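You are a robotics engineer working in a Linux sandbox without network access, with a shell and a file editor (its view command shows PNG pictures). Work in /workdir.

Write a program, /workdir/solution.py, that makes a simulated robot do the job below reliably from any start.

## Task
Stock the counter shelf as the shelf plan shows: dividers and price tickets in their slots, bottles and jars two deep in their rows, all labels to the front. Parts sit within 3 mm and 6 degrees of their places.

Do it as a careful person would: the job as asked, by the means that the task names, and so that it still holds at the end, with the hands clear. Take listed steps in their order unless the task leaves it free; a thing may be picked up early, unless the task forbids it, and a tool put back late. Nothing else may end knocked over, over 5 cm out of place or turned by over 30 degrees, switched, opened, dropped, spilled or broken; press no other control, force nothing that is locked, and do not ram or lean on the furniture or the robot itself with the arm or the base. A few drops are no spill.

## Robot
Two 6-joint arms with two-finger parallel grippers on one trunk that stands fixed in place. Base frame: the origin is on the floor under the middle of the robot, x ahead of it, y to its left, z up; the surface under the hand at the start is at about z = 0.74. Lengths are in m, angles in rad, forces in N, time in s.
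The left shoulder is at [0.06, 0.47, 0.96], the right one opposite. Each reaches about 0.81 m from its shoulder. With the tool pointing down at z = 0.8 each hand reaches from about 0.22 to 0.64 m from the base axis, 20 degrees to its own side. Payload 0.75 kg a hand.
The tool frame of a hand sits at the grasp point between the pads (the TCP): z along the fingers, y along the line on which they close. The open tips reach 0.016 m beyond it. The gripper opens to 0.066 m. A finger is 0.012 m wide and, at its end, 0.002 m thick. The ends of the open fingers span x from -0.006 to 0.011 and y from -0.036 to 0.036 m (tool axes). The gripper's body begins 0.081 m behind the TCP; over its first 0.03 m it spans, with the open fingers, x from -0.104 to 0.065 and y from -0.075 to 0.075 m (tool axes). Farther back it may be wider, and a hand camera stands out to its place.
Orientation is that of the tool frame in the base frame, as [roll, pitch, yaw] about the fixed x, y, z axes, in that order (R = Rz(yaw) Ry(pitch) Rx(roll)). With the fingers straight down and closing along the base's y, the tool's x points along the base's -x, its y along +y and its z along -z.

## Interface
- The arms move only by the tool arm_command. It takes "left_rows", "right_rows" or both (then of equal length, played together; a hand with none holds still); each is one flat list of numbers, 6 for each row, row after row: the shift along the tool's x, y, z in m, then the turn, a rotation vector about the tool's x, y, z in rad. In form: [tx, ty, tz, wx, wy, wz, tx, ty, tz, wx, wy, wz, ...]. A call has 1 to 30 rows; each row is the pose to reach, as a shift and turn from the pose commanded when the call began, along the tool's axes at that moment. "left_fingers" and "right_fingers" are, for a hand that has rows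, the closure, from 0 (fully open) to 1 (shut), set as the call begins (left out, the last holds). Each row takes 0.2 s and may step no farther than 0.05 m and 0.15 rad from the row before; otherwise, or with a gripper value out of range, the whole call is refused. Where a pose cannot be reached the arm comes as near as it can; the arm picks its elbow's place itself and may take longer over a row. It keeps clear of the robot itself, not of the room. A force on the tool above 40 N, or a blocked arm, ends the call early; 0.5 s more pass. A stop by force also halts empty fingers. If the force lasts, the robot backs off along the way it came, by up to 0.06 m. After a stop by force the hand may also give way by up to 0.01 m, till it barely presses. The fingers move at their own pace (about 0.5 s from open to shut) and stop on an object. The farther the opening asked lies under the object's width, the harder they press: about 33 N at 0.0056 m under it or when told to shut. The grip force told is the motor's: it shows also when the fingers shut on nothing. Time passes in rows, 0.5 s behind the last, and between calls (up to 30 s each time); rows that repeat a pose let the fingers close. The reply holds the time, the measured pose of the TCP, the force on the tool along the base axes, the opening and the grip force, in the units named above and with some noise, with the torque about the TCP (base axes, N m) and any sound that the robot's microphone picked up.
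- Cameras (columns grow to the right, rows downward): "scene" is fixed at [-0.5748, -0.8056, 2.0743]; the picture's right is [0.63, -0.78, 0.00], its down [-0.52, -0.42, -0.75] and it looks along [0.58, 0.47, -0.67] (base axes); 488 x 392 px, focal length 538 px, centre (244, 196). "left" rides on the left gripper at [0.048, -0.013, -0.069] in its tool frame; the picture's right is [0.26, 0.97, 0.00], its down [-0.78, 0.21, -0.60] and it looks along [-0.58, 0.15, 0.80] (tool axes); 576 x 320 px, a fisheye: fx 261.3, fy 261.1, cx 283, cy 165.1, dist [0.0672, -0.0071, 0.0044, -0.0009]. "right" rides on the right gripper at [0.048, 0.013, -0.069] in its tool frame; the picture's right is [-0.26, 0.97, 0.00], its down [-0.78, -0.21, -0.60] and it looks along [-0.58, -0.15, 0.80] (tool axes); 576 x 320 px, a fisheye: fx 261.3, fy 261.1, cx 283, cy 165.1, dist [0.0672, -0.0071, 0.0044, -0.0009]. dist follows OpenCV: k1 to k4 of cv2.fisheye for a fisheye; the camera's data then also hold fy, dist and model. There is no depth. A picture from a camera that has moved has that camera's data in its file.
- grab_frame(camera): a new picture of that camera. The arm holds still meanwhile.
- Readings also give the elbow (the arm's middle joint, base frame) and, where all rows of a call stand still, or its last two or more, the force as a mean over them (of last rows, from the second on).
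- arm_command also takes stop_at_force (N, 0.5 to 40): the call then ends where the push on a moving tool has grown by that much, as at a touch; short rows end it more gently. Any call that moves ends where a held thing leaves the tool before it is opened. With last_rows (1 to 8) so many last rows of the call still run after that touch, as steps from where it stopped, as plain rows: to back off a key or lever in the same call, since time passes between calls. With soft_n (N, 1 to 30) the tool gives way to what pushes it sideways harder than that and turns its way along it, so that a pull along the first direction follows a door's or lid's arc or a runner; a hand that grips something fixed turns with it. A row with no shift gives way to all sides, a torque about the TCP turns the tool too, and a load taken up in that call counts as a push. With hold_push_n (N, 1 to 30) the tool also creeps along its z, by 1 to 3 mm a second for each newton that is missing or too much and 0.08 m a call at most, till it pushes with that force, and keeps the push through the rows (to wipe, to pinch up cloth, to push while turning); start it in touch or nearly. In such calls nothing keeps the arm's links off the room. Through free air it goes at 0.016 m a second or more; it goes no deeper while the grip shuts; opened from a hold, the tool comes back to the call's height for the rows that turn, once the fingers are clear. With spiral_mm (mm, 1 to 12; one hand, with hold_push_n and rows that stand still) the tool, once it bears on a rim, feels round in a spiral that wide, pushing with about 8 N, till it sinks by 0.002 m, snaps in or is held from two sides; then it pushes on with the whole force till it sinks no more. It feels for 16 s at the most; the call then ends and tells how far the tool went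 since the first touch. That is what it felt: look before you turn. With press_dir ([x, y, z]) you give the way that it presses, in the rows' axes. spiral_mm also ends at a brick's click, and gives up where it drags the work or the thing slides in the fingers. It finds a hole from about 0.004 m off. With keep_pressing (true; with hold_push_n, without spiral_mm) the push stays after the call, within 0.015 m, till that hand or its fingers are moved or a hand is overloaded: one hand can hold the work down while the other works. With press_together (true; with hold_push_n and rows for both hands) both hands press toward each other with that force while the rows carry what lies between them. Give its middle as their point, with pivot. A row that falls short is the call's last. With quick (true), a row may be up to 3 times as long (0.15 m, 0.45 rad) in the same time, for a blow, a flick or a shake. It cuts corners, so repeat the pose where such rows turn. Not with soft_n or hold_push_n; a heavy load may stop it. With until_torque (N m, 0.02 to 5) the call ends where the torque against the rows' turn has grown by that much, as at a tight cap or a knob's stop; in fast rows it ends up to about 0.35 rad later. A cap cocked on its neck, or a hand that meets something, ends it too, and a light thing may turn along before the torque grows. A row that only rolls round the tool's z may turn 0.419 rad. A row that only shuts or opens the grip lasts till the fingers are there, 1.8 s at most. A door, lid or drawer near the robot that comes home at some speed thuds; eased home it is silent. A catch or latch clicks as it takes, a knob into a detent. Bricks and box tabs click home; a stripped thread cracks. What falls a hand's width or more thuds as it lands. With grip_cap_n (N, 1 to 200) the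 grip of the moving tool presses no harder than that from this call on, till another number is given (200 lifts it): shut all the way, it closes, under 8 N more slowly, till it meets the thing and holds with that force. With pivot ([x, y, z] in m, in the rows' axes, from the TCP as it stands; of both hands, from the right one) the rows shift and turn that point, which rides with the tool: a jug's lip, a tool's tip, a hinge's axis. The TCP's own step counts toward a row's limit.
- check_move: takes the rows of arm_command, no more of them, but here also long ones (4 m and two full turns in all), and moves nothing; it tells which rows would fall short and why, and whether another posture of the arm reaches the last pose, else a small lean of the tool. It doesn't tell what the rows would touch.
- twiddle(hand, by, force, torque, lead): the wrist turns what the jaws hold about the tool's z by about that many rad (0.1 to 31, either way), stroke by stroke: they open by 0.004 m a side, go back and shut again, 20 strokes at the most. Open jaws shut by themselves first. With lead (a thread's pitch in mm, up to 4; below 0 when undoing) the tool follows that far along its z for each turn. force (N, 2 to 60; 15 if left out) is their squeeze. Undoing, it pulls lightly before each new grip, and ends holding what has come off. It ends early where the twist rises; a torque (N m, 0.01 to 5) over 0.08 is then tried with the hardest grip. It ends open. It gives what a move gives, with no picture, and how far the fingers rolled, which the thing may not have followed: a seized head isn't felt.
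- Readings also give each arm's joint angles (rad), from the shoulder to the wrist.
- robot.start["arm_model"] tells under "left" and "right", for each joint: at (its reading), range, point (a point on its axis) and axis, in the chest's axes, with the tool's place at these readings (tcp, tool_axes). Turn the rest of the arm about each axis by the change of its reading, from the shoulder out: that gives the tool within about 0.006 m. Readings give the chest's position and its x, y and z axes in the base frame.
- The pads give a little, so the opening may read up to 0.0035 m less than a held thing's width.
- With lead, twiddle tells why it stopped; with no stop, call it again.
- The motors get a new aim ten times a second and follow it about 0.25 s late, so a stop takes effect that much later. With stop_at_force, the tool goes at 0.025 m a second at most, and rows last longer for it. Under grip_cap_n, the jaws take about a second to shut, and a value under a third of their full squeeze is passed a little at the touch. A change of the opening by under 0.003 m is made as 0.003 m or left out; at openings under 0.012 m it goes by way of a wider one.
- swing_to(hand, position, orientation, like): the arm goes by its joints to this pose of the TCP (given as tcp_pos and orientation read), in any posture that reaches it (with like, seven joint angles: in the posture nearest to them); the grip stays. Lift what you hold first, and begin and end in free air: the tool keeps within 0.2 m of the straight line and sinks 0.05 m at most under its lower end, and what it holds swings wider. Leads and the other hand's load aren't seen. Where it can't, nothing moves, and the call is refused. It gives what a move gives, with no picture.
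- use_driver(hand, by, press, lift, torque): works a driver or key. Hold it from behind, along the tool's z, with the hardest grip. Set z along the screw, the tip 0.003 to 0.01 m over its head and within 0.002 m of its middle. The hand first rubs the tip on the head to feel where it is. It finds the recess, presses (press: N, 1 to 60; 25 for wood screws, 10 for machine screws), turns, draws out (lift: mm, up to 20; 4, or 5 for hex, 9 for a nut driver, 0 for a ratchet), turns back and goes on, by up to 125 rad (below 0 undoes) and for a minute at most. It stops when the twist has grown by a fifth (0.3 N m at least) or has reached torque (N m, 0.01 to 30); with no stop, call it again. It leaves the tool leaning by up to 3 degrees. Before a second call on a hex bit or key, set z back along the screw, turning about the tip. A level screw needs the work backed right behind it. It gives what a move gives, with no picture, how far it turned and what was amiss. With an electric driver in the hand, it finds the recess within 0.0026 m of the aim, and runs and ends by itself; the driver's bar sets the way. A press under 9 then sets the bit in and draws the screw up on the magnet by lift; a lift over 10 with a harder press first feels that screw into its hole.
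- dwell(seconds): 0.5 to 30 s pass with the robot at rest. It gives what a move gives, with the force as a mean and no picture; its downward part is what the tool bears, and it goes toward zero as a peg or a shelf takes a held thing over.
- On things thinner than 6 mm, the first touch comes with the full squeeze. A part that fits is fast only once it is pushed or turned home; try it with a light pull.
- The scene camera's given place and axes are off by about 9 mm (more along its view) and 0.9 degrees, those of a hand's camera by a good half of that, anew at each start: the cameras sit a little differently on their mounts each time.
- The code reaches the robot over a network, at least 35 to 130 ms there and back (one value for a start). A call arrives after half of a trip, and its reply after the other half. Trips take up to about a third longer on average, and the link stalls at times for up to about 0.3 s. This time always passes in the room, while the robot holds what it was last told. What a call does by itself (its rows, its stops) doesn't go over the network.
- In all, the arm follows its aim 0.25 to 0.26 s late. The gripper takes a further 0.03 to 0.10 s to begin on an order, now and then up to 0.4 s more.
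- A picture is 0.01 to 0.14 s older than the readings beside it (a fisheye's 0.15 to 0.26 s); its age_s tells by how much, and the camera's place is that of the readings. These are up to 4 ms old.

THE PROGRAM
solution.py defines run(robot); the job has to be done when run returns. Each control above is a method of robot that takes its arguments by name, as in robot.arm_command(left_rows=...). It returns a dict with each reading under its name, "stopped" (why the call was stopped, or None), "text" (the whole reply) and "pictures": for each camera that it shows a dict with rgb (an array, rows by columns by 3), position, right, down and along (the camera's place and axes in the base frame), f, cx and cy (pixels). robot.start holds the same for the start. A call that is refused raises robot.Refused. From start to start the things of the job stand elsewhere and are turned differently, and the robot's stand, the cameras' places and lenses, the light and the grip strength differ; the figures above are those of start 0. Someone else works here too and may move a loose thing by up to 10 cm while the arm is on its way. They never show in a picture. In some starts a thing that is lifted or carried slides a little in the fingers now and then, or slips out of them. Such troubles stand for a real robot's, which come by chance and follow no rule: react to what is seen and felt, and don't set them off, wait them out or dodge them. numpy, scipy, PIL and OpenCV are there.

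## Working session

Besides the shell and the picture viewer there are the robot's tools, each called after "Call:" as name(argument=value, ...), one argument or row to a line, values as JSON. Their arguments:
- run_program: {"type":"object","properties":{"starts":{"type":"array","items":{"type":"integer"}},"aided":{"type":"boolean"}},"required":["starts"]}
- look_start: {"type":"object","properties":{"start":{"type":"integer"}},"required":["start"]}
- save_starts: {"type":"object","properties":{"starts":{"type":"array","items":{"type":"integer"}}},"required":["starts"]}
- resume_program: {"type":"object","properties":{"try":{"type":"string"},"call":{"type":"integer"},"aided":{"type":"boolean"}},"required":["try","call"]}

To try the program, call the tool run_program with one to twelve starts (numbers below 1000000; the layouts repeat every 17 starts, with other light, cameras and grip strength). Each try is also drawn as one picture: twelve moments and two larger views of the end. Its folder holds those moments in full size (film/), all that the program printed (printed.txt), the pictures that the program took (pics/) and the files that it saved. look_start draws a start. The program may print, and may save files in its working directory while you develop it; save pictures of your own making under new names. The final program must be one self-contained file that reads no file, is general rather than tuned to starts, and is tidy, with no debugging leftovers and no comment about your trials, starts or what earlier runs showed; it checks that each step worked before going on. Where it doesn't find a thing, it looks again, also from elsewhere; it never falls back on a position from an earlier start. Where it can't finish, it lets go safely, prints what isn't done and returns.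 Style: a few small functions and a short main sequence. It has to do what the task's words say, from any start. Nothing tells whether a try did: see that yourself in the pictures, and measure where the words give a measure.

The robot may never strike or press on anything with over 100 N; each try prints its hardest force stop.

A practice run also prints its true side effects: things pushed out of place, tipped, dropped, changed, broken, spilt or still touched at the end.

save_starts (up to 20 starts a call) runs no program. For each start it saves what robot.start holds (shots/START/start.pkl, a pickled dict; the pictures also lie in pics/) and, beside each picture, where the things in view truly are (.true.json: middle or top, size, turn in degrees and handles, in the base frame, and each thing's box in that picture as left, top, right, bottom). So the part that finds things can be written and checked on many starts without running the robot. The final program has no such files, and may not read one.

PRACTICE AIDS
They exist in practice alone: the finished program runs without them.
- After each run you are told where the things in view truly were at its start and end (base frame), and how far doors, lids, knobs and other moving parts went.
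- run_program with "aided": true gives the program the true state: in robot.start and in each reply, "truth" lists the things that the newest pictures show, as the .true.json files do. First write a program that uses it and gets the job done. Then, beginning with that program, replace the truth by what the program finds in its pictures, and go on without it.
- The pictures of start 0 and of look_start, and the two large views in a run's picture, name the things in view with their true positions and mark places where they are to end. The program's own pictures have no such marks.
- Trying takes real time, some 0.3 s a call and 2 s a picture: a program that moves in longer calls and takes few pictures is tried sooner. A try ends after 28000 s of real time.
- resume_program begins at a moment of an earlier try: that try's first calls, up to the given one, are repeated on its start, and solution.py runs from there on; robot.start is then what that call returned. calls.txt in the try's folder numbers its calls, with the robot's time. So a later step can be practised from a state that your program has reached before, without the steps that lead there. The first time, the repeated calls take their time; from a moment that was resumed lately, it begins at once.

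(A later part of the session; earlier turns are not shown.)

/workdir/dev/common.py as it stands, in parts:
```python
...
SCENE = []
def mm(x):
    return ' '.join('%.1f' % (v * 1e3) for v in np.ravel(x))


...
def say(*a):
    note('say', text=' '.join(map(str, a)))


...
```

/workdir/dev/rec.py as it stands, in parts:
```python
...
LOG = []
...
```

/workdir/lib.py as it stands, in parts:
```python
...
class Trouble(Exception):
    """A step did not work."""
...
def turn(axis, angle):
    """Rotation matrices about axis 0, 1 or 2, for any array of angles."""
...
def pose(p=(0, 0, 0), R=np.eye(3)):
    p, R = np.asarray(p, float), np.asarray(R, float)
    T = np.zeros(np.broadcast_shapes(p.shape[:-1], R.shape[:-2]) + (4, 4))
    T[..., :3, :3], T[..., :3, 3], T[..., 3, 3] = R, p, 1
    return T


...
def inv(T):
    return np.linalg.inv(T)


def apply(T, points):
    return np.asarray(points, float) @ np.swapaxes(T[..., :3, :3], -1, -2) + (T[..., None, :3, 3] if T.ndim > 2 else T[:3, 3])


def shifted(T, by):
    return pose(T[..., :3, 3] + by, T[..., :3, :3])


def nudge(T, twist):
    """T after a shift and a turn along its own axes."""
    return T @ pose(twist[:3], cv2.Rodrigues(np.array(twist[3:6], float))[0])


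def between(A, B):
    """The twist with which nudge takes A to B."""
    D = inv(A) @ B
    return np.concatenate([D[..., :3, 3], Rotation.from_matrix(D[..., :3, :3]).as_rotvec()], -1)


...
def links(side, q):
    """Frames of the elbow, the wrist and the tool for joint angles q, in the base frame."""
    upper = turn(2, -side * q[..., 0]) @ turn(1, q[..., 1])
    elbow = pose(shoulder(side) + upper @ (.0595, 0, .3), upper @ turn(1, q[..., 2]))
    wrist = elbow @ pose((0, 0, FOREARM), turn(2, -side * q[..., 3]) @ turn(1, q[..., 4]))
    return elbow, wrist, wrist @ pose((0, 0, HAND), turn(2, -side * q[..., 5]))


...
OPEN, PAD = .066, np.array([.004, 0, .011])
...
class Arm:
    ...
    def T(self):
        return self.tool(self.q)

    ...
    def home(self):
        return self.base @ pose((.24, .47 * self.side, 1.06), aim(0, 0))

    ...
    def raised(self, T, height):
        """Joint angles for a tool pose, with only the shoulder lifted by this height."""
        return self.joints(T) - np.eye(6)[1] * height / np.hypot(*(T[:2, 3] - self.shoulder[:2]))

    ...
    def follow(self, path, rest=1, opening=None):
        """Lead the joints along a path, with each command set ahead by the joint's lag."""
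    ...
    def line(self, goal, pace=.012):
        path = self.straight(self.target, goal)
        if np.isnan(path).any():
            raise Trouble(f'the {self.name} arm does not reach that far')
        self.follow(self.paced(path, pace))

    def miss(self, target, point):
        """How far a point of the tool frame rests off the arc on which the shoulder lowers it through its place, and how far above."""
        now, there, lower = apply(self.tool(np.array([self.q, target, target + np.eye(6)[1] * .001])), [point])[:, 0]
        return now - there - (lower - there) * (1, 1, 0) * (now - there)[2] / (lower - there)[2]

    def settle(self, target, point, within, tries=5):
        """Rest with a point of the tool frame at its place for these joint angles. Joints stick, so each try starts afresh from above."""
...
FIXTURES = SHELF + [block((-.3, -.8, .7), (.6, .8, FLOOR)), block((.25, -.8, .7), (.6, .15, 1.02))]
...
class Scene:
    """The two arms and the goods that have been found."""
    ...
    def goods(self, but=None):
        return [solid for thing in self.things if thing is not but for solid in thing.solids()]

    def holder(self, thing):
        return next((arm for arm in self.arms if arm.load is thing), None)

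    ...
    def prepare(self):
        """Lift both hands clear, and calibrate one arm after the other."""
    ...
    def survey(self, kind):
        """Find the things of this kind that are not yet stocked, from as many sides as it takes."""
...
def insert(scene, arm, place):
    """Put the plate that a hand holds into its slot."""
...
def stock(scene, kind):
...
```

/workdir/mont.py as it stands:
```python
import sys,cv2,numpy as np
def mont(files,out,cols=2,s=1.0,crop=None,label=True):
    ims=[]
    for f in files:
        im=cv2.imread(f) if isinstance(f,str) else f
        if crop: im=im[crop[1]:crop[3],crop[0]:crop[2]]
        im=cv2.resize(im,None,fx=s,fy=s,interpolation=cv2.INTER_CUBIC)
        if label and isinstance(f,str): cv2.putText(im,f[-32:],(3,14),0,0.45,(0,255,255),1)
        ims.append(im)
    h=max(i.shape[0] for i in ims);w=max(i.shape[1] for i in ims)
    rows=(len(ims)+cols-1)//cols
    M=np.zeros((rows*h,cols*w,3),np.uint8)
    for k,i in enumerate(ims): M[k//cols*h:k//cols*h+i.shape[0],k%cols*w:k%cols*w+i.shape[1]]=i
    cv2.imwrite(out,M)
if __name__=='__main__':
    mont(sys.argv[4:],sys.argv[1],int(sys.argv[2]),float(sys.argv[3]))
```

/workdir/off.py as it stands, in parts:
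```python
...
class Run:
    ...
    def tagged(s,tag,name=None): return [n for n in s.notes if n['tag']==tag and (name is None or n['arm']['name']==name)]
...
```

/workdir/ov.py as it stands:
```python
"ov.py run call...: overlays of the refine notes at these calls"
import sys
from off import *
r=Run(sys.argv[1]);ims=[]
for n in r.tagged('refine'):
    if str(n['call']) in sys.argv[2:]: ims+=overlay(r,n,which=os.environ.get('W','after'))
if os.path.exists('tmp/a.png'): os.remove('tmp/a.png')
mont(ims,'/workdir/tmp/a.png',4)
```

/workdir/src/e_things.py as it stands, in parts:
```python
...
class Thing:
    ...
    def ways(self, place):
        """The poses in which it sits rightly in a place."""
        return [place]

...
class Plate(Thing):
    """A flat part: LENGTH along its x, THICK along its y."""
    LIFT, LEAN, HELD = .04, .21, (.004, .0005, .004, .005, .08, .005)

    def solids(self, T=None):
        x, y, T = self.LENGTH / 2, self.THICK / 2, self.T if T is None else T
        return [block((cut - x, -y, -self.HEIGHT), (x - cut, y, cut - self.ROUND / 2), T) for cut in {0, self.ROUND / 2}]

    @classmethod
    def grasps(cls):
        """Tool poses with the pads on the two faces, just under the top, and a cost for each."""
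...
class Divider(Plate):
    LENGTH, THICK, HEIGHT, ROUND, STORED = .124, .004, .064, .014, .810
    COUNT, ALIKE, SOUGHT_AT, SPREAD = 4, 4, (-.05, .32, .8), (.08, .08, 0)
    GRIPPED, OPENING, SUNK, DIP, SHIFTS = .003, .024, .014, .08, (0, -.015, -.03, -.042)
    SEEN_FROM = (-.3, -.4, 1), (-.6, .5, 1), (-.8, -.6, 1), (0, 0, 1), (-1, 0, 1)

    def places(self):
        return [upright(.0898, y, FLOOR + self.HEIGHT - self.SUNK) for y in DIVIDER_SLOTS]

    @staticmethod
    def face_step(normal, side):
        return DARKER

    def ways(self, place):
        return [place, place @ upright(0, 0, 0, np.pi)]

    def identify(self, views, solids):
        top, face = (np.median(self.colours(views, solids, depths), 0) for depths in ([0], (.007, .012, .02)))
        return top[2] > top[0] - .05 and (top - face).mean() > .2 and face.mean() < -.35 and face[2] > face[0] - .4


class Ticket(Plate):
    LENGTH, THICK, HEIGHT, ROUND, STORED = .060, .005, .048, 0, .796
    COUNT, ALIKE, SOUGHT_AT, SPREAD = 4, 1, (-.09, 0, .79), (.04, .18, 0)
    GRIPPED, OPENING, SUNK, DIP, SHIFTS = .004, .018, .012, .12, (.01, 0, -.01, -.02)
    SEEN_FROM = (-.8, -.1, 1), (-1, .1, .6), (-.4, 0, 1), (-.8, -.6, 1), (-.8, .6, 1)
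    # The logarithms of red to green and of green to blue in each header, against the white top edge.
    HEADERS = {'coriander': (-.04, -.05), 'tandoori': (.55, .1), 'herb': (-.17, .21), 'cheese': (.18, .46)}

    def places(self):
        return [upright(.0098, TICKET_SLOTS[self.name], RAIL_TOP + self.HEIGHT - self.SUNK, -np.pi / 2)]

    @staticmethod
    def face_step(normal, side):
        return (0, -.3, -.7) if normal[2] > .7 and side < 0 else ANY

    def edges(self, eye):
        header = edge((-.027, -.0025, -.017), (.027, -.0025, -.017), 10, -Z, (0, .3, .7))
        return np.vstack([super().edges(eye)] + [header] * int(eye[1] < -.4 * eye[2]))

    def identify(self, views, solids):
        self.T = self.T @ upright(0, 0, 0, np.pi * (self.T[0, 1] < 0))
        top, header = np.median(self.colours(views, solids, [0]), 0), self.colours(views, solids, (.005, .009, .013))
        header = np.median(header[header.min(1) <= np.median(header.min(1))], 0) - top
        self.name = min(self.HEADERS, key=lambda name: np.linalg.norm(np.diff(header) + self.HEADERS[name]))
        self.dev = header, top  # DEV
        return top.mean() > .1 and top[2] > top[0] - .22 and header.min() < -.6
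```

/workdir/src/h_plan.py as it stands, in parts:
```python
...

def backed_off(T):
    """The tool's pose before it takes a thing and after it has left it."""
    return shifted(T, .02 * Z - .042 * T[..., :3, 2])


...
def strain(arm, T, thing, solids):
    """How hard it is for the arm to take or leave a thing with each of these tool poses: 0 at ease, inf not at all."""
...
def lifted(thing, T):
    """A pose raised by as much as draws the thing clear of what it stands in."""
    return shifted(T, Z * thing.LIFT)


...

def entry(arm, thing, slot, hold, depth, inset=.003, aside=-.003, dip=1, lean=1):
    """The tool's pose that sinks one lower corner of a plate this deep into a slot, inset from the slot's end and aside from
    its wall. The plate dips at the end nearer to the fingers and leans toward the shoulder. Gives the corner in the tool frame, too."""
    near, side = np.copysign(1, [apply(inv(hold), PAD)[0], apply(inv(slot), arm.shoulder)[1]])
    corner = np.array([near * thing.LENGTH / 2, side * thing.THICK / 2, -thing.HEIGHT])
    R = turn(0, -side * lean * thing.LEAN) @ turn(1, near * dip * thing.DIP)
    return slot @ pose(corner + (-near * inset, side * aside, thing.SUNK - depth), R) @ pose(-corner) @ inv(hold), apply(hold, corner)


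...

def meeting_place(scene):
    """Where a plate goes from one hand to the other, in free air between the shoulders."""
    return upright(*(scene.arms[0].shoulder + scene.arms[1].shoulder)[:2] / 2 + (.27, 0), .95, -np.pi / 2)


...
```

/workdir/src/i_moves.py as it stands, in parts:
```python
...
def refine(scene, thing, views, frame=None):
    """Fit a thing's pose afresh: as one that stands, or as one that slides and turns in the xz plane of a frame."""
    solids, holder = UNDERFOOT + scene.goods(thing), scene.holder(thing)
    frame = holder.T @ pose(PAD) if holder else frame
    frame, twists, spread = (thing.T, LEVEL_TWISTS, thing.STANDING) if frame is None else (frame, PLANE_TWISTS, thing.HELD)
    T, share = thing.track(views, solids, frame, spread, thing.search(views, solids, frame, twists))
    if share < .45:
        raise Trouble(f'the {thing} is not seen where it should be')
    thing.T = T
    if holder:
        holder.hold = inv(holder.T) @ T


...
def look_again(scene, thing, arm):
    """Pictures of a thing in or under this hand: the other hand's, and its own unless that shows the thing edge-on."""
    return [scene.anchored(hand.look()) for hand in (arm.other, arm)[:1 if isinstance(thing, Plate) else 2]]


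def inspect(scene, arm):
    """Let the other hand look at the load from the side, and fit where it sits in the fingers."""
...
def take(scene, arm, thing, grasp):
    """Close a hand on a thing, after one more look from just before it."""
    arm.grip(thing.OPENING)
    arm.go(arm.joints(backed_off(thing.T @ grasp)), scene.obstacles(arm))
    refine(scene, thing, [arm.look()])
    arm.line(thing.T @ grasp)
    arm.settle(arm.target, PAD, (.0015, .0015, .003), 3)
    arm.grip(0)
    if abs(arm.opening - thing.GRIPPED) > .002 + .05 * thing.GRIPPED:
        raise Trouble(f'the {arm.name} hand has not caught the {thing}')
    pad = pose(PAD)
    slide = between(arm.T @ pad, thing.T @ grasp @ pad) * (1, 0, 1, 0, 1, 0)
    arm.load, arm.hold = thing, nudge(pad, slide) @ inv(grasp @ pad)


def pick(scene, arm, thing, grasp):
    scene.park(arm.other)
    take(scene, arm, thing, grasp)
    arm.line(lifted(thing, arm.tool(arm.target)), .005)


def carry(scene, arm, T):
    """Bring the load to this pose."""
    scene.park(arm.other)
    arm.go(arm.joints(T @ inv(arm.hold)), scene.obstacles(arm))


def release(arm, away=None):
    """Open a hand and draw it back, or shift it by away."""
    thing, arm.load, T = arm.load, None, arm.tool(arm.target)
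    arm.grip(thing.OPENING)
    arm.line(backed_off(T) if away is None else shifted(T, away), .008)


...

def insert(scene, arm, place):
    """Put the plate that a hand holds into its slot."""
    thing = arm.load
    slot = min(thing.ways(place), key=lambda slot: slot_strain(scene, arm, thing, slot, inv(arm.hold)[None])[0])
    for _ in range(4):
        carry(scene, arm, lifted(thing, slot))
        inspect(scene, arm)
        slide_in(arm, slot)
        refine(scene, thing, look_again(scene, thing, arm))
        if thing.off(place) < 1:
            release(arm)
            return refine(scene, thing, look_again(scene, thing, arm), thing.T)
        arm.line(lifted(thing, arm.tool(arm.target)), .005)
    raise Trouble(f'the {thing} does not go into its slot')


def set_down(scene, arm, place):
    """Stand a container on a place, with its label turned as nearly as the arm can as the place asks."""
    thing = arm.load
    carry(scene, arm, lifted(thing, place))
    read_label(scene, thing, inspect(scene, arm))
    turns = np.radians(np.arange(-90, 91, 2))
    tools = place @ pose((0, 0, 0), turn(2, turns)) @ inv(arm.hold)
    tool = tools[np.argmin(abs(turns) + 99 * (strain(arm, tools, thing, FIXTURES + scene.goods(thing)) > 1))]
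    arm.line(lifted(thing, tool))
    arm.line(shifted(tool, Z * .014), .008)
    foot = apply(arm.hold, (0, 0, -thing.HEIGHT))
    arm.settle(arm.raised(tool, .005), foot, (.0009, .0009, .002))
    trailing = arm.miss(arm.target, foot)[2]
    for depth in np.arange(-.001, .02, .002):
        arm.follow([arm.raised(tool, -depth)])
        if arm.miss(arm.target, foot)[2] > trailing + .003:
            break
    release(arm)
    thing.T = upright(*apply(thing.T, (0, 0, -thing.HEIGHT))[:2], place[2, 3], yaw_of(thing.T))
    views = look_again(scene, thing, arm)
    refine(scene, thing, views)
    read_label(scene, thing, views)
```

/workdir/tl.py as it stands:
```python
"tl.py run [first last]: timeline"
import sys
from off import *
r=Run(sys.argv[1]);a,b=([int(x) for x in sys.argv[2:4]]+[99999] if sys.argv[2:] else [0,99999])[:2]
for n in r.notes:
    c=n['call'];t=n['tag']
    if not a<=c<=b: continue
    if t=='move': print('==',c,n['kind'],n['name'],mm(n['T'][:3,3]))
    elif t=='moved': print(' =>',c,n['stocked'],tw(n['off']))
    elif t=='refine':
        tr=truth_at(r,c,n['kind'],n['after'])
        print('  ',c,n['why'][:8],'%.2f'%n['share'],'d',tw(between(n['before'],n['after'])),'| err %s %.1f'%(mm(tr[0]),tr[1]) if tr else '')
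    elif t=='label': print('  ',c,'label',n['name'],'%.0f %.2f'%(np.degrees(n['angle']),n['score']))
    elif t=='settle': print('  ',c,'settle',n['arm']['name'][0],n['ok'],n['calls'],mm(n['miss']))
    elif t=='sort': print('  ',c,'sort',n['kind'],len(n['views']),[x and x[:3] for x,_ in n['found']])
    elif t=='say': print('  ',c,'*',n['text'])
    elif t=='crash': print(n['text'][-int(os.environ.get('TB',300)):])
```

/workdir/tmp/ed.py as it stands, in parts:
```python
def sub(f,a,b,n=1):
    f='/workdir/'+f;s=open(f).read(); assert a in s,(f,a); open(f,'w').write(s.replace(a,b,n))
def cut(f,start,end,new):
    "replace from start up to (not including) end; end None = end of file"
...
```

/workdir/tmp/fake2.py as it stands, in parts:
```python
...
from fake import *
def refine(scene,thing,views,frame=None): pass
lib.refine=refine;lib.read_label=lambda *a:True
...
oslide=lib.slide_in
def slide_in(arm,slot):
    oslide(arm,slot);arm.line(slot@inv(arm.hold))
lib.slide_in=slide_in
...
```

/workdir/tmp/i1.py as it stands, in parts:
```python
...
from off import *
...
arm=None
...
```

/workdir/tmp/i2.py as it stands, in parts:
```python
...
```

```bash
cd /workdir && export OMP_NUM_THREADS=1 OPENBLAS_NUM_THREADS=1 && cat > tmp/k1.py <<'E'
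import sys;sys.path.insert(0,'/workdir')
from off import *
for d in sys.argv[1:]:
  r=Run(d)
  for name,side in(('left',1),('right',-1)):
    D=[];TAU=[];Q=[]
    for n in r.notes:
        if n['tag']=='follow' and n['name']==name:
            x=r.log[n['call']][2];q=n['q'];T=links(side,q)[2]
            J=np.stack([np.r_[(links(side,q+1e-5*e)[2]-T)[:3,3],T[:3,:3]@between(T,links(side,q+1e-5*e)[2])[3:]]/1e-5 for e in np.eye(6)],1)
            TAU.append(J.T@np.r_[x[name+'_force'],x[name+'_ft_torque']]);D.append(q-n['command']);Q.append(q)
    D,TAU,Q=map(np.array,(D,TAU,Q))
    if len(D)<50: continue
    out=[]
    for j in range(6):
        A=np.c_[D[:,j],np.ones(len(D))];c=np.linalg.lstsq(A,TAU[:,j],rcond=None)[0];out.append('%.1f %+.2f (%.2f)'%(c[0],c[1],np.std(A@c-TAU[:,j])))
    print(d,name[0],len(D),' | '.join(out))
E
python3 tmp/k1.py 014_start3 014_start10 014_start8 013_start2; python3 tmp/i1.py 014_start2 146 155 | cut -c1-150; tail -3 runs/014_start2/calls.txt;  python3 tl.py 014_start10 470 | cut -c1-110 | head -30
```

```text
014_start3 l 367 118.8 -0.19 (0.52) | 57.6 -1.95 (1.51) | 142.4 -1.56 (0.99) | 11.0 -0.11 (0.23) | -6.3 +0.08 (1.19) | 1.7 +0.00 (0.06)
014_start3 r 174 86.7 -0.25 (0.62) | 52.6 -1.68 (1.27) | 143.1 -0.92 (0.95) | 17.3 -0.04 (0.37) | 69.0 +0.17 (0.93) | 1.6 -0.01 (0.06)
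014_start10 l 256 82.9 -0.09 (0.58) | 41.0 -1.68 (1.61) | 102.7 -0.95 (1.29) | 13.1 -0.06 (0.22) | -28.4 +0.10 (1.40) | 1.8 -0.00 (0.05)
014_start10 r 254 69.8 -0.08 (1.03) | 63.2 -2.65 (1.47) | 72.1 -0.97 (1.12) | 21.1 -0.19 (0.34) | 34.2 +0.08 (1.38) | 0.2 -0.01 (0.05)
014_start8 l 158 52.1 +0.00 (0.59) | 24.4 -1.43 (1.59) | 99.2 -0.78 (1.16) | 9.6 -0.08 (0.21) | -43.2 +0.18 (1.40) | 2.8 -0.01 (0.06)
013_start2 l 100 24.6 +0.00 (0.57) | 8.6 -0.45 (1.22) | 47.0 -0.22 (1.43) | 0.6 -0.00 (0.18) | 4.7 +0.00 (1.25) | 0.1 +0.01 (0.04)
013_start2 r 115 49.6 -0.12 (0.59) | 44.3 -1.25 (1.17) | 130.1 -0.97 (0.93) | 5.3 -0.04 (0.25) | 17.7 +0.04 (0.92) | 1.8 +0.01 (0.06)
146 goal 89.8 120.0 796.0 is -0.4 -0.4 -3.1 | true mid 90.0 120.0 824.0 err -0.5 -0.5 0.8 tilt 1 [-0.5, 1.1, -2.4] ---++-
149 goal 93.3 117.6 783.1 is -1.6 0.7 -3.8 | true mid 90.0 125.0 810.0 err -0.8 -0.5 0.5 tilt 11 [4.0, -7.2, -3.0] --+--+
150 goal 93.8 116.8 776.2 is 0.6 0.8 -0.7 | true mid 92.0 124.0 806.0 err -0.3 0.3 0.7 tilt 12 [-3.3, 2.4, 4.9] -++--+
151 goal 92.4 118.4 771.1 is 2.7 -2.2 7.0 | true mid 93.0 123.0 806.0 err -0.5 0.1 3.2 tilt 12 [0.2, -0.4, 9.0] -++--+
152 goal 93.1 124.4 769.3 is 0.4 -3.8 6.8 | true mid 92.0 128.0 804.0 err -1.2 -0.2 3.2 tilt 13 [5.4, -9.0, 0.0] --+--+
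152 374.9 s arm_command
153 376.5 s arm_command
154 377.4 s swing_to
   470 settle r True 1 0.9 -0.2 -0.9
   476 * trial b 0.2 -0.6 15 1
   479 inspect 0.85 d -0.5 -0.0 0.1/-0.1 -0.0 -0.0 | err 0.1 -1.6 -0.1 0.1
   481 settle r True 1 0.9 -0.4 -0.4
   488 * trial a 0.7 0.4 16 1
   489 insert 0.90 d -0.4 0.2 0.0/-0.1 -0.5 -0.1 | err 0.3 -0.6 -0.2 0.1
   492 inspect 0.89 d 0.5 -0.2 0.0/-0.0 0.3 0.1 | err -0.2 -1.7 0.3 0.1
   494 settle r True 1 0.8 0.6 -0.4
   503 * trial e 0.6 -0.1 15 1
   504 insert 0.82 d -0.4 0.3 -0.2/-0.1 -0.4 -0.1 | err 0.1 -1.4 0.3 0.2
   507 inspect 0.85 d 0.0 0.3 -0.5/0.1 0.3 -0.0 | err -0.1 -1.4 -0.3 0.2
   509 settle r True 1 0.8 -0.5 1.2
   518 * trial e -0.8 0.3 15 1
   519 insert 0.79 d -0.4 -0.0 0.3/-0.1 -0.2 0.0 | err 0.2 -1.3 -0.0 0.6
   522 inspect 0.89 d 0.4 0.1 -0.2/0.0 0.1 0.0 | err -0.5 -1.5 -0.7 -0.0
   524 settle r True 1 -0.1 -0.6 -1.0
   533 * trial e -1.2 0.5 15 1
   534 insert 0.77 d -0.6 -0.3 -6.8/-0.0 -0.6 0.2 | err 0.1 -1.0 -6.7 0.7
   537 inspect 0.81 d 0.4 0.2 7.3/-0.1 0.6 -0.1 | err 0.9 -1.5 0.0 1.0
   539 settle r True 1 0.1 0.5 -0.3
   548 * trial e 0.4 -0.3 15 1
   549 insert 0.75 d -3.1 -0.4 -8.2/-0.1 -2.2 0.2 | err 2.4 -0.5 -7.3 0.6
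   552 inspect 0.88 d 3.1 0.5 7.1/0.0 2.1 -0.2 | err 0.2 -1.4 0.1 0.2
   554 settle r True 1 0.1 -0.3 -1.1
   563 * trial e 0.9 -0.7 15 1
   564 insert 0.71 d -0.6 0.3 0.1/-0.1 -0.5 -0.2 | err 0.6 -2.1 -0.1 0.0
   567 inspect 0.86 d -0.1 0.1 0.0/-0.0 0.2 -0.0 | err 0.6 -2.2 -0.7 -0.0
   569 settle r True 1 -0.5 -0.4 -0.7
   578 * trial e -0.3 0.7 15 1
   579 insert 0.87 d -0.2 -0.0 -0.2/0.0 -0.3 -0.0 | err 0.2 -1.7 -0.0 0.4
```

```bash
cd /workdir && export OMP_NUM_THREADS=1 OPENBLAS_NUM_THREADS=1 && python3 ov.py 014_start10 519 522 534 549 88 100 112 124
```

```text
(no output)
```

View /workdir/tmp/a.png

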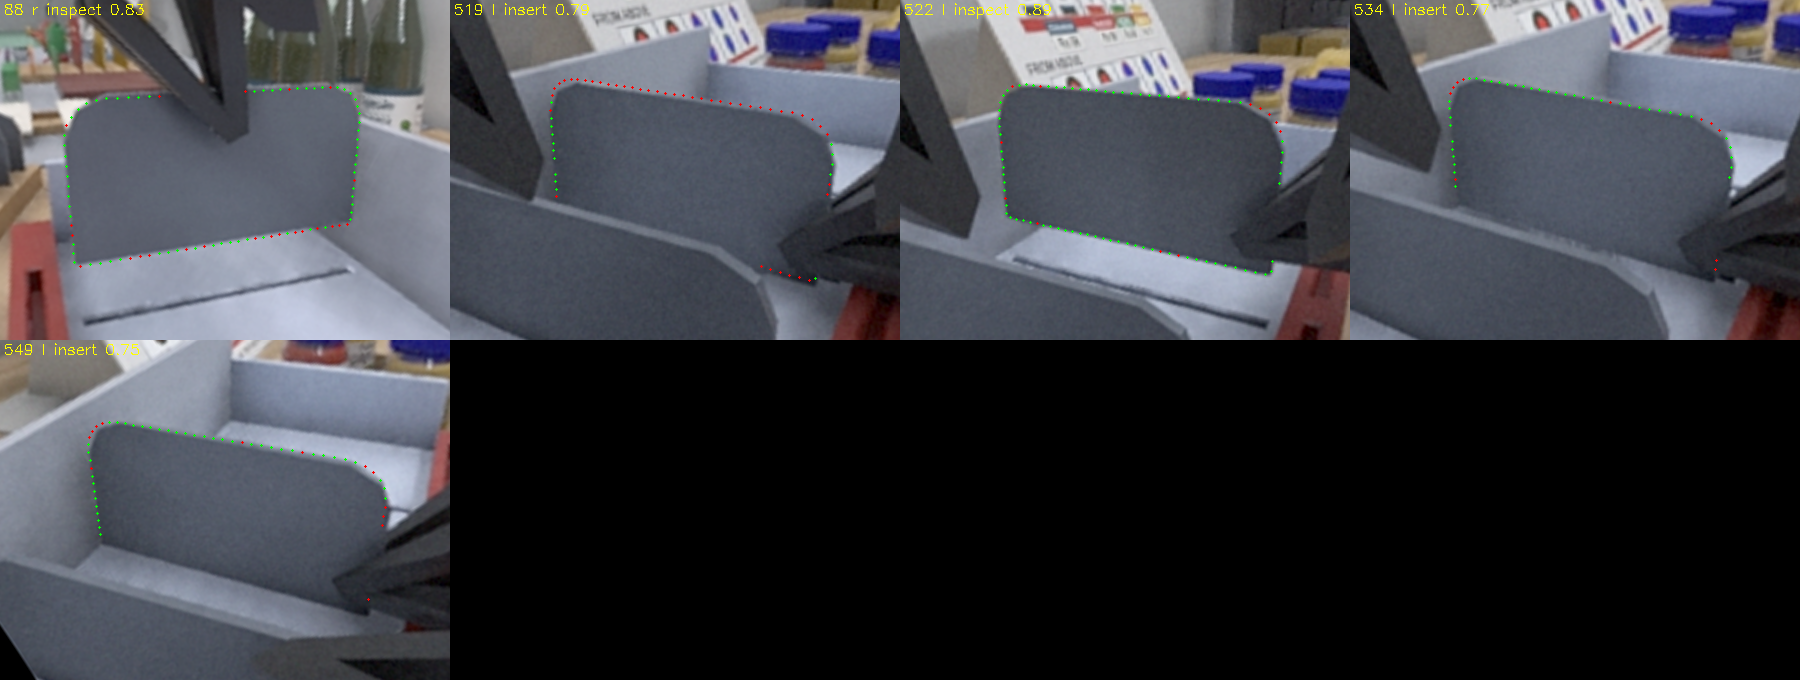

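```bash
cd /workdir && python3 - <<'E'
import sys;sys.path.insert(0,'tmp')
from ed import *
cut('src/h_plan.py','def entry(','def meeting_place','''def entry(thing, slot, hold, dip):
    """The tool's pose that puts a plate's lower corner nearest to the fingers at the mouth of a slot, INSET from the slot's end,
    with the plate dipped by this angle. Gives that corner in the tool frame, and the way toward that end."""
    near = np.copysign(1, apply(inv(hold), PAD)[0])
    corner = np.array([near * thing.LENGTH / 2, 0, -thing.HEIGHT])
    tilted = pose(corner + (-near * INSET, 0, thing.SUNK), turn(1, near * dip)) @ pose(-corner)
    return slot @ tilted @ inv(hold), apply(hold, corner), near * slot[:3, 0]


def slot_strain(scene, arm, thing, slot, grasps):
    entering = np.array([entry(thing, slot, inv(grasp), thing.DIP)[0] for grasp in grasps])
    return np.maximum(*(strain(arm, T, thing, FIXTURES + scene.goods(thing)) for T in (slot @ grasps, entering)))


''')
sub('src/h_plan.py','def backed_off','INSET = .003\n\n\ndef backed_off')
sub('src/e_things.py',"LIFT, LEAN, HELD = .04, .21,","LIFT, HELD = .04,")
sub('src/e_things.py',".003, .024, .014, .08, (0,",".003, .024, .014, .09, (0,")
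sub('src/e_things.py',".004, .018, .012, .12, (.01,",".004, .018, .012, .13, (.01,")
sub('src/i_moves.py','def refine(','''def slid(hold, toward):
    """A hold after as much of the change toward another as a load can make by sliding and turning between the pads."""
    pad = pose(PAD)
    return nudge(pad, between(pad, toward @ inv(hold) @ pad) * (1, 0, 1, 0, 1, 0)) @ inv(pad) @ hold


def refine(''')
sub('src/i_moves.py','''    thing.T = T
    if holder:
        holder.hold = inv(holder.T) @ T
''','''    thing.T = T
    if holder:
        holder.hold = slid(holder.hold, inv(holder.T) @ T) if isinstance(thing, Plate) else inv(holder.T) @ T
''')
cut('src/i_moves.py','    pad = pose(PAD)\n    slide = ','\n\ndef pick','    arm.load, arm.hold = thing, slid(inv(grasp), inv(arm.T) @ thing.T)\n')
cut('src/i_moves.py','def slide_in(','def insert(','''def bear_down(arm, tool, point, deepest):
    """Lower a point of the tool frame through its place till it bears on something with a few newtons, or is this deep."""
    free = arm.miss(arm.target, point)[2]
    for depth in np.arange(-.001, deepest + .008, .0015):
        arm.follow([arm.raised(tool, -depth)])
        trailing = arm.miss(arm.target, point)[2]
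        if trailing > free + .0025 or depth - trailing > deepest:
            break


def slide_in(arm, slot, short, sweep=.007):
    """Lower one corner of a plate into a slot, aiming short of it by this much; if it lands on the rim, sweep it across till it
    drops in. Then draw it to the slot's end, lower the other corner and push the plate home. Tells whether it went in."""
    thing = arm.load
    tool, corner, along = entry(thing, slot, arm.hold, thing.DIP)
    axes = np.array([along, slot[:3, 1] * np.sign(slot[:3, 1] @ (slot[:3, 3] - arm.shoulder)), -Z])
    dip, start = thing.DIP * thing.LENGTH, shifted(tool, -short * axes[1])

    def corner_at(T):
        return axes @ (apply(T, corner) - apply(tool, corner))

    def move(to, pace=.002, tool=tool):
        arm.line(shifted(tool, to @ axes), pace)
        return corner_at(arm.T)[2]

    arm.line(shifted(start, Z * .01))
    arm.settle(arm.raised(start, .003), corner, abs(slot[:3, :3]) @ (.0015, .0006, .002), 3)
    bear_down(arm, start, corner, .003)
    if corner_at(arm.T)[2] < .0025:
        move(corner_at(arm.tool(arm.target)) + (0, sweep, .0005), .0008)
    aside = corner_at(arm.T)[1]
    if move((0, aside, .6 * dip + .001)) < .0025:
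        return False
    move((INSET + .0025, aside, .6 * dip + .002))
    move((INSET + .002, aside, dip + .003))
    move((INSET + .001, aside, thing.SUNK + .004), .003, entry(thing, slot, arm.hold, 0)[0])
    return thing.off(slot) < 1


''')
sub('src/i_moves.py','''    for _ in range(4):
        carry(scene, arm, lifted(thing, slot))
        inspect(scene, arm)
        slide_in(arm, slot)
        refine(scene, thing, look_again(scene, thing, arm))
        if thing.off(place) < 1:
            release(arm)
            return refine(scene, thing, look_again(scene, thing, arm), thing.T)
''','''    for short in .0003, .002, .0003, .004:
        carry(scene, arm, lifted(thing, slot))
        inspect(scene, arm)
        if slide_in(arm, slot, short):
            refine(scene, thing, look_again(scene, thing, arm))
            if thing.off(place) < 1:
                release(arm)
                return refine(scene, thing, look_again(scene, thing, arm), thing.T)
''')
cut('src/i_moves.py','    trailing = arm.miss(arm.target, foot)[2]','    release(arm)\n    thing.T = up','    bear_down(arm, tool, foot, .012)\n')
sub('tmp/fake2.py','''def slide_in(arm,slot):
    oslide(arm,slot);arm.line(slot@inv(arm.hold))''','''def slide_in(arm,slot,short):
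    oslide(arm,slot,short);arm.line(slot@inv(arm.hold));return True''')
E
cat > dev/ins3.py <<'E'
def true_now(robot, thing):
    L = [t for t in LOG[-1][2].get('truth', []) if type(thing).__name__.lower() in t['name']]
    B = inv(SCENE[0].arms[0].base); c = apply(B, apply(thing.T, (0, 0, -thing.HEIGHT / 2)))
    return min(L, key=lambda t: np.linalg.norm(np.array(t['centre']) - c))

VARIANTS = {'a': (.0003, .007), 'b': (.002, .009)}
RNG = np.random.default_rng(5)
STATS = {k + c: [] for k in 'DT' for c in VARIANTS}


def insert(scene, arm, place):
    thing = arm.load
    slot = min(thing.ways(place), key=lambda slot: slot_strain(scene, arm, thing, slot, inv(arm.hold)[None])[0])
    keys = list(VARIANTS) * 2
    for k in range(9):
        key = keys.pop() if keys else 'ab'[k % 2]
        off = RNG.uniform(-1, 1, 2) * (.001, .001)
        carry(scene, arm, lifted(thing, slot))
        inspect(scene, arm)
        ok = slide_in(arm, slot @ pose((*off, 0)), *VARIANTS[key])
        t = true_now(arm.robot, thing)
        up = int(round((t['centre'][2] - place[2, 3] + thing.HEIGHT / 2) * 1e3))
        say('trial', key, mm(off), up, t.get('tilt'), ok)
        STATS[type(thing).__name__[0] + key].append(up)
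        if not keys and ok:
            refine(scene, thing, look_again(scene, thing, arm))
            if thing.off(place) < 1: break
        arm.line(lifted(thing, arm.tool(arm.target)), .005)
    else:
        raise Trouble('no')
    release(arm)
    refine(scene, thing, look_again(scene, thing, arm), thing.T)


@recorded
def run(robot):
    scene = Scene(robot)
    scene.prepare()
    for kind in Divider, Ticket, Bottle, Jar:
        scene.survey(kind)
    try:
        stock(scene, Divider)
        stock(scene, Ticket)
    finally:
        print(' '.join(k + ':' + ''.join('%x' % min(max(u, 0), 15) for u in v) for k, v in STATS.items()))
E
python3 build.py dev/rec.py dev/common.py dev/ins3.py; cd tmp; export OMP_NUM_THREADS=1 OPENBLAS_NUM_THREADS=1; python3 fake2.py 10
```

```text
L 10: lllrlr lrrll llll rrrrrr 18 18 rows 3927 29s
```

Call:
run_program(
  starts=[3,2,8,10],
  aided=true,
)

```text
start 3: the program ran to its end; ended at 1813 s after 813 calls; force stops 0; side effects: none; picture: runs/015_start3/film.png
truly, at the start (base frame, m): shelf divider middle [0.418, 0.458, 0.778], turned 0.0 degrees; shelf divider middle [0.417, 0.42, 0.778], turned 0.0 degrees; shelf divider middle [0.417, 0.382, 0.778], turned 0.0 degrees; shelf divider middle [0.417, 0.344, 0.778], turned 0.0 degrees; herb price ticket middle [0.308, 0.169, 0.772], turned -75.0 degrees; cheese price ticket middle [0.329, 0.088, 0.772], turned -75.0 degrees; coriander price ticket middle [0.35, 0.008, 0.772], turned -75.0 degrees; tandoori price ticket middle [0.371, -0.072, 0.772], turned -75.0 degrees; coriander sauce bottle middle [0.565, 0.456, 0.842], turned -63.0 degrees; coriander sauce bottle middle [0.555, 0.381, 0.842], turned -108.0 degrees; coriander sauce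 bottle middle [0.64, 0.446, 0.842], turned -148.0 degrees; coriander sauce bottle middle [0.63, 0.371, 0.842], turned -78.0 degrees; herb dip jar middle [0.407, -0.211, 0.788], turned -139.0 degrees; tandoori dip jar middle [0.379, -0.29, 0.788], turned -94.0 degrees; cheese dip jar middle [0.487, -0.238, 0.788], turned -69.0 degrees; herb dip jar middle [0.459, -0.318, 0.788], turned -104.0 degrees
truly, at the end (base frame, m): shelf divider middle [0.52, 0.035, 0.788], turned 0.0 degrees; shelf divider middle [0.52, -0.045, 0.788], turned 0.0 degrees; shelf divider middle [0.52, 0.116, 0.788], turned 0.0 degrees; shelf divider middle [0.52, 0.195, 0.788], turned 0.0 degrees; herb price ticket middle [0.44, -0.005, 0.794], turned -90.0 degrees; cheese price ticket middle [0.44, -0.084, 0.794], turned -90.0 degrees; coriander price ticket middle [0.44, 0.195, 0.794], turned -90.0 degrees; tandoori price ticket middle [0.44, 0.075, 0.794], turned -90.0 degrees; coriander sauce bottle middle [0.565, 0.456, 0.842], turned -63.0 degrees; coriander sauce bottle middle [0.555, 0.381, 0.842], turned -108.0 degrees; coriander sauce bottle middle [0.64, 0.446, 0.842], turned -148.0 degrees; coriander sauce bottle middle [0.63, 0.371, 0.842], turned -78.0 degrees; herb dip jar middle [0.407, -0.211, 0.788], turned -139.0 degrees; tandoori dip jar middle [0.379, -0.29, 0.788], turned -94.0 degrees; cheese dip jar middle [0.487, -0.238, 0.788], turned -69.0 degrees; herb dip jar middle [0.459, -0.318, 0.788], turned -104.0 degrees
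Da:00111f000 Db:00001100 Ta:1d20000000 Tb:410d00c01

start 2: the program ran to its end; ended at 1330 s after 560 calls; force stops 0; side effects: promo ticket tandoori is still touched; picture: runs/015_start2/film.png
truly, at the start (base frame, m): shelf divider middle [0.362, 0.271, 0.778], turned -6.0 degrees; shelf divider middle [0.358, 0.233, 0.778], turned -6.0 degrees; shelf divider middle [0.354, 0.195, 0.778], turned -6.0 degrees; shelf divider middle [0.35, 0.158, 0.778], turned -6.0 degrees; herb price ticket middle [0.359, -0.047, 0.772], turned -90.0 degrees; cheese price ticket middle [0.359, -0.13, 0.772], turned -90.0 degrees; coriander price ticket middle [0.358, -0.213, 0.772], turned -90.0 degrees; tandoori price ticket middle [0.358, -0.296, 0.772], turned -90.0 degrees; coriander sauce bottle middle [0.614, 0.132, 0.842], turned -22.0 degrees; coriander sauce bottle middle [0.656, 0.068, 0.842], turned -67.0 degrees; coriander sauce bottle middle [0.678, 0.173, 0.842], turned -107.0 degrees; coriander sauce bottle middle [0.72, 0.11, 0.842], turned -37.0 degrees; herb dip jar middle [0.405, -0.483, 0.788], turned -104.0 degrees; tandoori dip jar middle [0.427, -0.563, 0.788], turned -59.0 degrees; cheese dip jar middle [0.487, -0.46, 0.788], turned -34.0 degrees; herb dip jar middle [0.509, -0.541, 0.788], turned -69.0 degrees
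truly, at the end (base frame, m): shelf divider middle [0.52, -0.165, 0.788], turned 180.0 degrees; shelf divider middle [0.52, -0.085, 0.788], turned -180.0 degrees; shelf divider middle [0.52, -0.005, 0.788], turned 0.0 degrees; shelf divider middle [0.349, 0.161, 0.778], turned -6.0 degrees; herb price ticket middle [0.359, -0.047, 0.772], turned -90.0 degrees; cheese price ticket middle [0.359, -0.13, 0.772], turned -90.0 degrees; coriander price ticket middle [0.36, -0.213, 0.772], turned -90.0 degrees; tandoori price ticket middle [0.456, -0.114, 0.883], turned -89.0 degrees; coriander sauce bottle middle [0.614, 0.132, 0.842], turned -22.0 degrees; coriander sauce bottle middle [0.656, 0.068, 0.842], turned -67.0 degrees; coriander sauce bottle middle [0.678, 0.173, 0.842], turned -107.0 degrees; coriander sauce bottle middle [0.72, 0.11, 0.842], turned -37.0 degrees; herb dip jar middle [0.405, -0.483, 0.788], turned -104.0 degrees; tandoori dip jar middle [0.427, -0.563, 0.788], turned -59.0 degrees; cheese dip jar middle [0.487, -0.46, 0.788], turned -34.0 degrees; herb dip jar middle [0.509, -0.541, 0.788], turned -69.0 degrees
Da:011100 Db:020000 Ta:fffff Tb:ffff
<run_path>.Trouble: no

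start 8: the program ran to its end; ended at 852 s after 364 calls; force stops 0; side effects: promo divider is still touched; picture: runs/015_start8/film.png
truly, at the start (base frame, m): shelf divider middle [0.404, 0.333, 0.778], turned 12.0 degrees; shelf divider middle [0.412, 0.296, 0.778], turned 12.0 degrees; shelf divider middle [0.421, 0.258, 0.778], turned 12.0 degrees; shelf divider middle [0.429, 0.221, 0.778], turned 12.0 degrees; herb price ticket middle [0.38, 0.082, 0.772], turned -91.0 degrees; cheese price ticket middle [0.379, -0.001, 0.772], turned -91.0 degrees; coriander price ticket middle [0.378, -0.084, 0.772], turned -91.0 degrees; tandoori price ticket middle [0.376, -0.167, 0.772], turned -91.0 degrees; coriander sauce bottle middle [0.6, 0.35, 0.842], turned -61.0 degrees; coriander sauce bottle middle [0.592, 0.275, 0.842], turned -106.0 degrees; coriander sauce bottle middle [0.676, 0.342, 0.842], turned -146.0 degrees; coriander sauce bottle middle [0.667, 0.267, 0.842], turned -76.0 degrees; herb dip jar middle [0.405, -0.31, 0.788], turned -139.0 degrees; tandoori dip jar middle [0.379, -0.389, 0.788], turned -94.0 degrees; cheese dip jar middle [0.486, -0.337, 0.788], turned -69.0 degrees; herb dip jar middle [0.459, -0.417, 0.788], turned -104.0 degrees
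truly, at the end (base frame, m): shelf divider middle [0.57, 0.095, 0.788], turned -180.0 degrees; shelf divider middle [0.57, 0.015, 0.788], turned 0.0 degrees; shelf divider middle [0.57, -0.065, 0.788], turned 180.0 degrees; shelf divider middle [0.336, 0.001, 0.911], turned -90.0 degrees; herb price ticket middle [0.38, 0.082, 0.772], turned -91.0 degrees; cheese price ticket middle [0.379, -0.001, 0.772], turned -91.0 degrees; coriander price ticket middle [0.378, -0.084, 0.772], turned -91.0 degrees; tandoori price ticket middle [0.376, -0.167, 0.772], turned -91.0 degrees; coriander sauce bottle middle [0.6, 0.35, 0.842], turned -61.0 degrees; coriander sauce bottle middle [0.592, 0.275, 0.842], turned -106.0 degrees; coriander sauce bottle middle [0.676, 0.342, 0.842], turned -146.0 degrees; coriander sauce bottle middle [0.667, 0.267, 0.842], turned -76.0 degrees; herb dip jar middle [0.405, -0.31, 0.788], turned -139.0 degrees; tandoori dip jar middle [0.379, -0.389, 0.788], turned -94.0 degrees; cheese dip jar middle [0.486, -0.337, 0.788], turned -69.0 degrees; herb dip jar middle [0.459, -0.417, 0.788], turned -104.0 degrees
Da:111110 Db:101111 Ta: Tb:
<run_path>.Trouble: the right hand has not caught the divider

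start 10: the program ran to its end; ended at 384 s after 146 calls; force stops 0; side effects: promo divider is still touched; picture: runs/015_start10/film.png
truly, at the start (base frame, m): shelf divider middle [0.477, 0.423, 0.778], turned -16.0 degrees; shelf divider middle [0.466, 0.387, 0.778], turned -16.0 degrees; shelf divider middle [0.455, 0.35, 0.778], turned -16.0 degrees; shelf divider middle [0.445, 0.314, 0.778], turned -16.0 degrees; herb price ticket middle [0.444, 0.184, 0.772], turned -87.0 degrees; cheese price ticket middle [0.449, 0.102, 0.772], turned -87.0 degrees; coriander price ticket middle [0.454, 0.019, 0.772], turned -87.0 degrees; tandoori price ticket middle [0.459, -0.064, 0.772], turned -87.0 degrees; coriander sauce bottle middle [0.748, 0.378, 0.842], turned -58.0 degrees; coriander sauce bottle middle [0.744, 0.302, 0.842], turned -103.0 degrees; coriander sauce bottle middle [0.824, 0.374, 0.842], turned -143.0 degrees; coriander sauce bottle middle [0.82, 0.298, 0.842], turned -73.0 degrees; herb dip jar middle [0.486, -0.253, 0.788], turned -127.0 degrees; tandoori dip jar middle [0.476, -0.337, 0.788], turned -82.0 degrees; cheese dip jar middle [0.57, -0.264, 0.788], turned -57.0 degrees; herb dip jar middle [0.56, -0.347, 0.788], turned -92.0 degrees
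truly, at the end (base frame, m): shelf divider middle [0.477, 0.423, 0.778], turned -16.0 degrees; shelf divider middle [0.466, 0.387, 0.778], turned -16.0 degrees; shelf divider middle [0.455, 0.35, 0.778], turned -16.0 degrees; shelf divider middle [0.619, 0.14, 0.805], turned -180.0 degrees; herb price ticket middle [0.444, 0.184, 0.772], turned -87.0 degrees; cheese price ticket middle [0.449, 0.102, 0.772], turned -87.0 degrees; coriander price ticket middle [0.454, 0.019, 0.772], turned -87.0 degrees; tandoori price ticket middle [0.459, -0.064, 0.772], turned -87.0 degrees; coriander sauce bottle middle [0.748, 0.378, 0.842], turned -58.0 degrees; coriander sauce bottle middle [0.744, 0.302, 0.842], turned -103.0 degrees; coriander sauce bottle middle [0.824, 0.374, 0.842], turned -143.0 degrees; coriander sauce bottle middle [0.82, 0.298, 0.842], turned -73.0 degrees; herb dip jar middle [0.486, -0.253, 0.788], turned -127.0 degrees; tandoori dip jar middle [0.476, -0.337, 0.788], turned -82.0 degrees; cheese dip jar middle [0.57, -0.264, 0.788], turned -57.0 degrees; herb dip jar middle [0.56, -0.347, 0.788], turned -92.0 degrees
Da:ff Db:1f Ta: Tb:
<run_path>.Trouble: the left arm does not reach that far
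```

```bash
cd /workdir && export OMP_NUM_THREADS=1 OPENBLAS_NUM_THREADS=1; python3 tl.py 015_start2 | grep -E 'sort|==|=>' ; python3 tl.py 015_start2 395 450| cut -c1-100; python3 tmp/i2.py 015_start2 | head -3 | cut -c1-250; python3 tl.py 015_start8 345 | cut -c1-100 | head -8;  python3 tmp/i2.py 015_start10 015_start3| cut -c1-250
```

```text
   52 sort Divider 1 [None, None, None]
   54 sort Divider 2 [None, None, None]
   56 sort Divider 3 [None, None, None]
   58 sort Divider 4 [None, None, None]
   60 sort Divider 5 [None, None, None]
   63 sort Ticket 1 ['cor', 'che', 'her', 'tan']
   65 sort Ticket 2 ['cor', 'che', 'her', 'tan']
   67 sort Ticket 3 ['cor', 'tan', 'her', 'che']
   70 sort Bottle 1 ['cor', 'cor', 'cor']
   72 sort Bottle 2 ['cor', 'cor', 'cor', 'cor']
   74 sort Bottle 3 ['cor', 'cor', 'cor', 'cor']
   77 sort Jar 1 ['che', 'tan', 'her', 'tan', 'che', 'her']
   79 sort Jar 2 ['her', 'her', 'che', 'tan', 'tan', 'che']
   81 sort Jar 3 ['her', 'che', 'her', 'che', 'tan', 'tan']
== 81 Divider None -76.1 320.5 810.3
 => 161 True -2.9 -1.4 1.1/-0.2 -0.5 -0.8
== 161 Divider None -72.8 358.3 810.3
 => 262 True -0.1 0.5 0.9/-0.0 -0.6 0.2
== 262 Divider None -68.3 396.2 809.8
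 => 363 True -1.1 0.1 1.4/-0.3 -1.2 0.0
== 363 Ticket tandoori -71.6 -171.4 795.7
 => 560 False -5.7 15.6 89.1/1.1 14.1 1.6
   395 settle r False 4 -11.0 4.5 65.5
   405 * trial a -0.5 0.8 68 2 False
   412 inspect 0.81 d 0.0 1.2 1.3/0.4 0.3 0.1 | err -0.1 -0.1 1.2 0.4
   417 settle r False 4 -10.3 3.2 67.9
   427 * trial b 0.7 -1.0 68 2 False
   434 inspect 0.78 d -0.3 1.2 -0.3/0.4 -0.5 0.1 | err -0.5 0.8 0.7 0.4
   439 settle r False 4 -8.1 0.6 64.1
   449 * trial a 0.4 -1.0 67 2 False
384 r b 0.4 0.7 62 2 False | 0.84 err 0.8 -0.7 -0.6 | miss -12.0 5.5 47.0 | -1,15,65/2 -1,15,65/2 9,17,66/2 10,18,62/2
405 r a -0.5 0.8 68 2 False | 0.92 err 0.7 -0.2 -0.0 | miss -11.0 4.5 65.5 | 5,16,76/2 5,16,75/2 5,15,73/2 4,15,72/2 4,15,72/2 3,15,70/2 3,15,69/2 3,15,68/2 7,19,68/2 9,19,68/2
427 r b 0.7 -1.0 68 2 False | 0.81 err -0.1 -0.1 1.2 | miss -10.3 3.2 67.9 | 3,14,78/2 3,14,77/2 3,14,75/2 2,13,74/2 1,13,73/2 1,13,72/2 0,13,70/2 0,13,69/2 7,18,69/2 8,19,68/2
   345 settle l True 4 -0.6 0.7 1.7
   354 inspect 0.71 d -1.4 -0.6 -1.5/-0.2 -0.1 0.1 | err 1.2 0.7 1.7 -0.2
   358 take 0.83 d -1.1 0.1 -5.1/-0.3 0.3 -0.0 | err 0.1 0.9 -2.4 -0.2
   363 settle r False 4 -40.2 -53.5 -10.7
 => 364 False 233.6 93.4 121.6/-0.6 0.3 89.8
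^^^^^^^
  File "solution.py", line 1440, in hand_over
    take(scene, taker, thing, grasp)
117 l a 0.0 -0.4 18 4 False | 0.77 err 0.0 0.7 0.4 | miss -0.0 1.2 -2.3 | -1,2,19/5 -1,1,19/5 -1,-8,21/5 1,-10,18/4
131 l b -0.9 -0.2 16 2 False | 0.80 err 0.4 1.4 0.3 | miss 0.2 1.0 -3.7 | 0,3,19/3 0,3,19/3 0,-8,23/2 2,-11,16/2
146 l a -0.2 -0.9 17 2 False | 0.84 err 0.1 1.5 0.4 | miss 0.3 1.0 -3.2 | -1,2,19/5 0,1,18/4 0,1,17/3 -1,-5,20/2 -1,-5,17/2
308 l a 0.8 -0.9 20 5 False | 0.81 err 0.6 0.9 0.0 | miss -0.8 0.0 0.0 | -1,-1,19/5 -1,-2,19/5 -1,-2,19/5 1,-7,20/5 2,-9,20/5
484 l a -0.1 0.6 13 8 False | 0.89 err 0.2 -0.6 0.2 | miss -0.8 -0.3 1.3 | 0,1,18/8 0,1,17/8 0,1,17/8 0,1,16/8 1,0,13/8 1,0,13/8
554 r b 0.0 -0.5 13 1 False | 0.82 err 0.8 0.5 -0.1 | miss -0.0 1.1 -0.2 | -2,2,20/7 -3,1,19/7 -3,1,19/7 7,1,16/7 7,1,15/7 8,3,16/7 8,3,15/7 10,2,13/1
679 l b 0.5 0.3 12 0 False | 0.97 err 1.4 0.5 -0.0 | miss 0.1 -0.2 -2.4 | -2,-1,19/7 -2,-1,19/7 7,-1,19/8 7,-1,16/8 6,2,16/8 7,2,16/8 10,-3,12/0
```

```bash
cd /workdir && export OMP_NUM_THREADS=1 OPENBLAS_NUM_THREADS=1 && cat > tmp/tx.py <<'E'
import sys;sys.path.insert(0,'/workdir')
from off import *
r=Run(sys.argv[1]);a,b=map(int,sys.argv[2:4]);F={n['call']:n for n in r.tagged('follow')}
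for c in range(a,b+1):
    l=r.log[c];t=l[2].get('text','')
    n=F.get(c)
    print(c,l[0],t.split('\n')[0][:230],'|',n and (n['name'][0],(n['q']-n['target']).round(3)))
E
python3 tmp/tx.py 015_start8 355 361; python3 tmp/tx.py 015_start2 368 378; python3 tmp/tx.py 015_start10 112 117
```

```text
355 arm_command time: 830.4 | None
356 arm_command time: 837.1 | None
357 arm_command time: 841.1 | ('r', array([ 0.032, -0.232,  0.297,  0.013, -0.073,  0.017]))
358 grab_frame taken | None
359 arm_command time: 843.4 | ('r', array([ 0.038, -0.203,  0.303,  0.052, -0.103, -0.03 ]))
360 arm_command time: 844.4 | ('r', array([ 0.038, -0.202,  0.303,  0.056, -0.103, -0.034]))
361 arm_command time: 846.6 | ('r', array([ 0.025, -0.193,  0.301,  0.052, -0.096, -0.03 ]))
368 grab_frame taken | None
369 arm_command time: 888.0 | ('r', array([ 0.003, -0.003, -0.004, -0.004,  0.005,  0.009]))
370 arm_command time: 889.0 | ('r', array([ 0.003, -0.003, -0.003, -0.004,  0.003,  0.009]))
371 arm_command time: 890.2 | None
372 arm_command time: 892.8 | ('r', array([ 0.003,  0.007, -0.009, -0.004, -0.004,  0.009]))
373 arm_command time: 897.3 | ('r', array([-0.001,  0.005, -0.004, -0.001,  0.003, -0.   ]))
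374 arm_command time: 903.9 | ('l', array([ 0.012, -0.019, -0.053,  0.031,  0.042, -0.041]))
375 grab_frame taken | None
376 arm_command time: 905.3 | ('r', array([-0.033, -0.059,  0.073,  0.07 , -0.081, -0.051]))
377 arm_command time: 906.1 | ('r', array([-0.033, -0.066,  0.061,  0.07 , -0.056, -0.053]))
378 arm_command time: 907.3 | ('r', array([-0.021, -0.066,  0.029,  0.065, -0.033, -0.049]))
112 arm_command time: 295.8 | ('l', array([-0.001,  0.015, -0.011,  0.003,  0.004, -0.001]))
113 arm_command time: 298.1 | ('l', array([-0.001, -0.001,  0.009, -0.002, -0.004,  0.001]))
114 arm_command time: 299.1 | ('l', array([-0.001, -0.004,  0.009, -0.002, -0.005,  0.001]))
115 arm_command time: 300.1 | ('l', array([-0.001, -0.005,  0.009, -0.002, -0.006,  0.001]))
116 arm_command time: 304.9 | ('l', array([ 0.003, -0.002, -0.004, -0.005, -0.001,  0.002]))
117 arm_command time: 306.4 | ('l', array([ 0.001, -0.006, -0.008, -0.002,  0.   ,  0.   ]))
```

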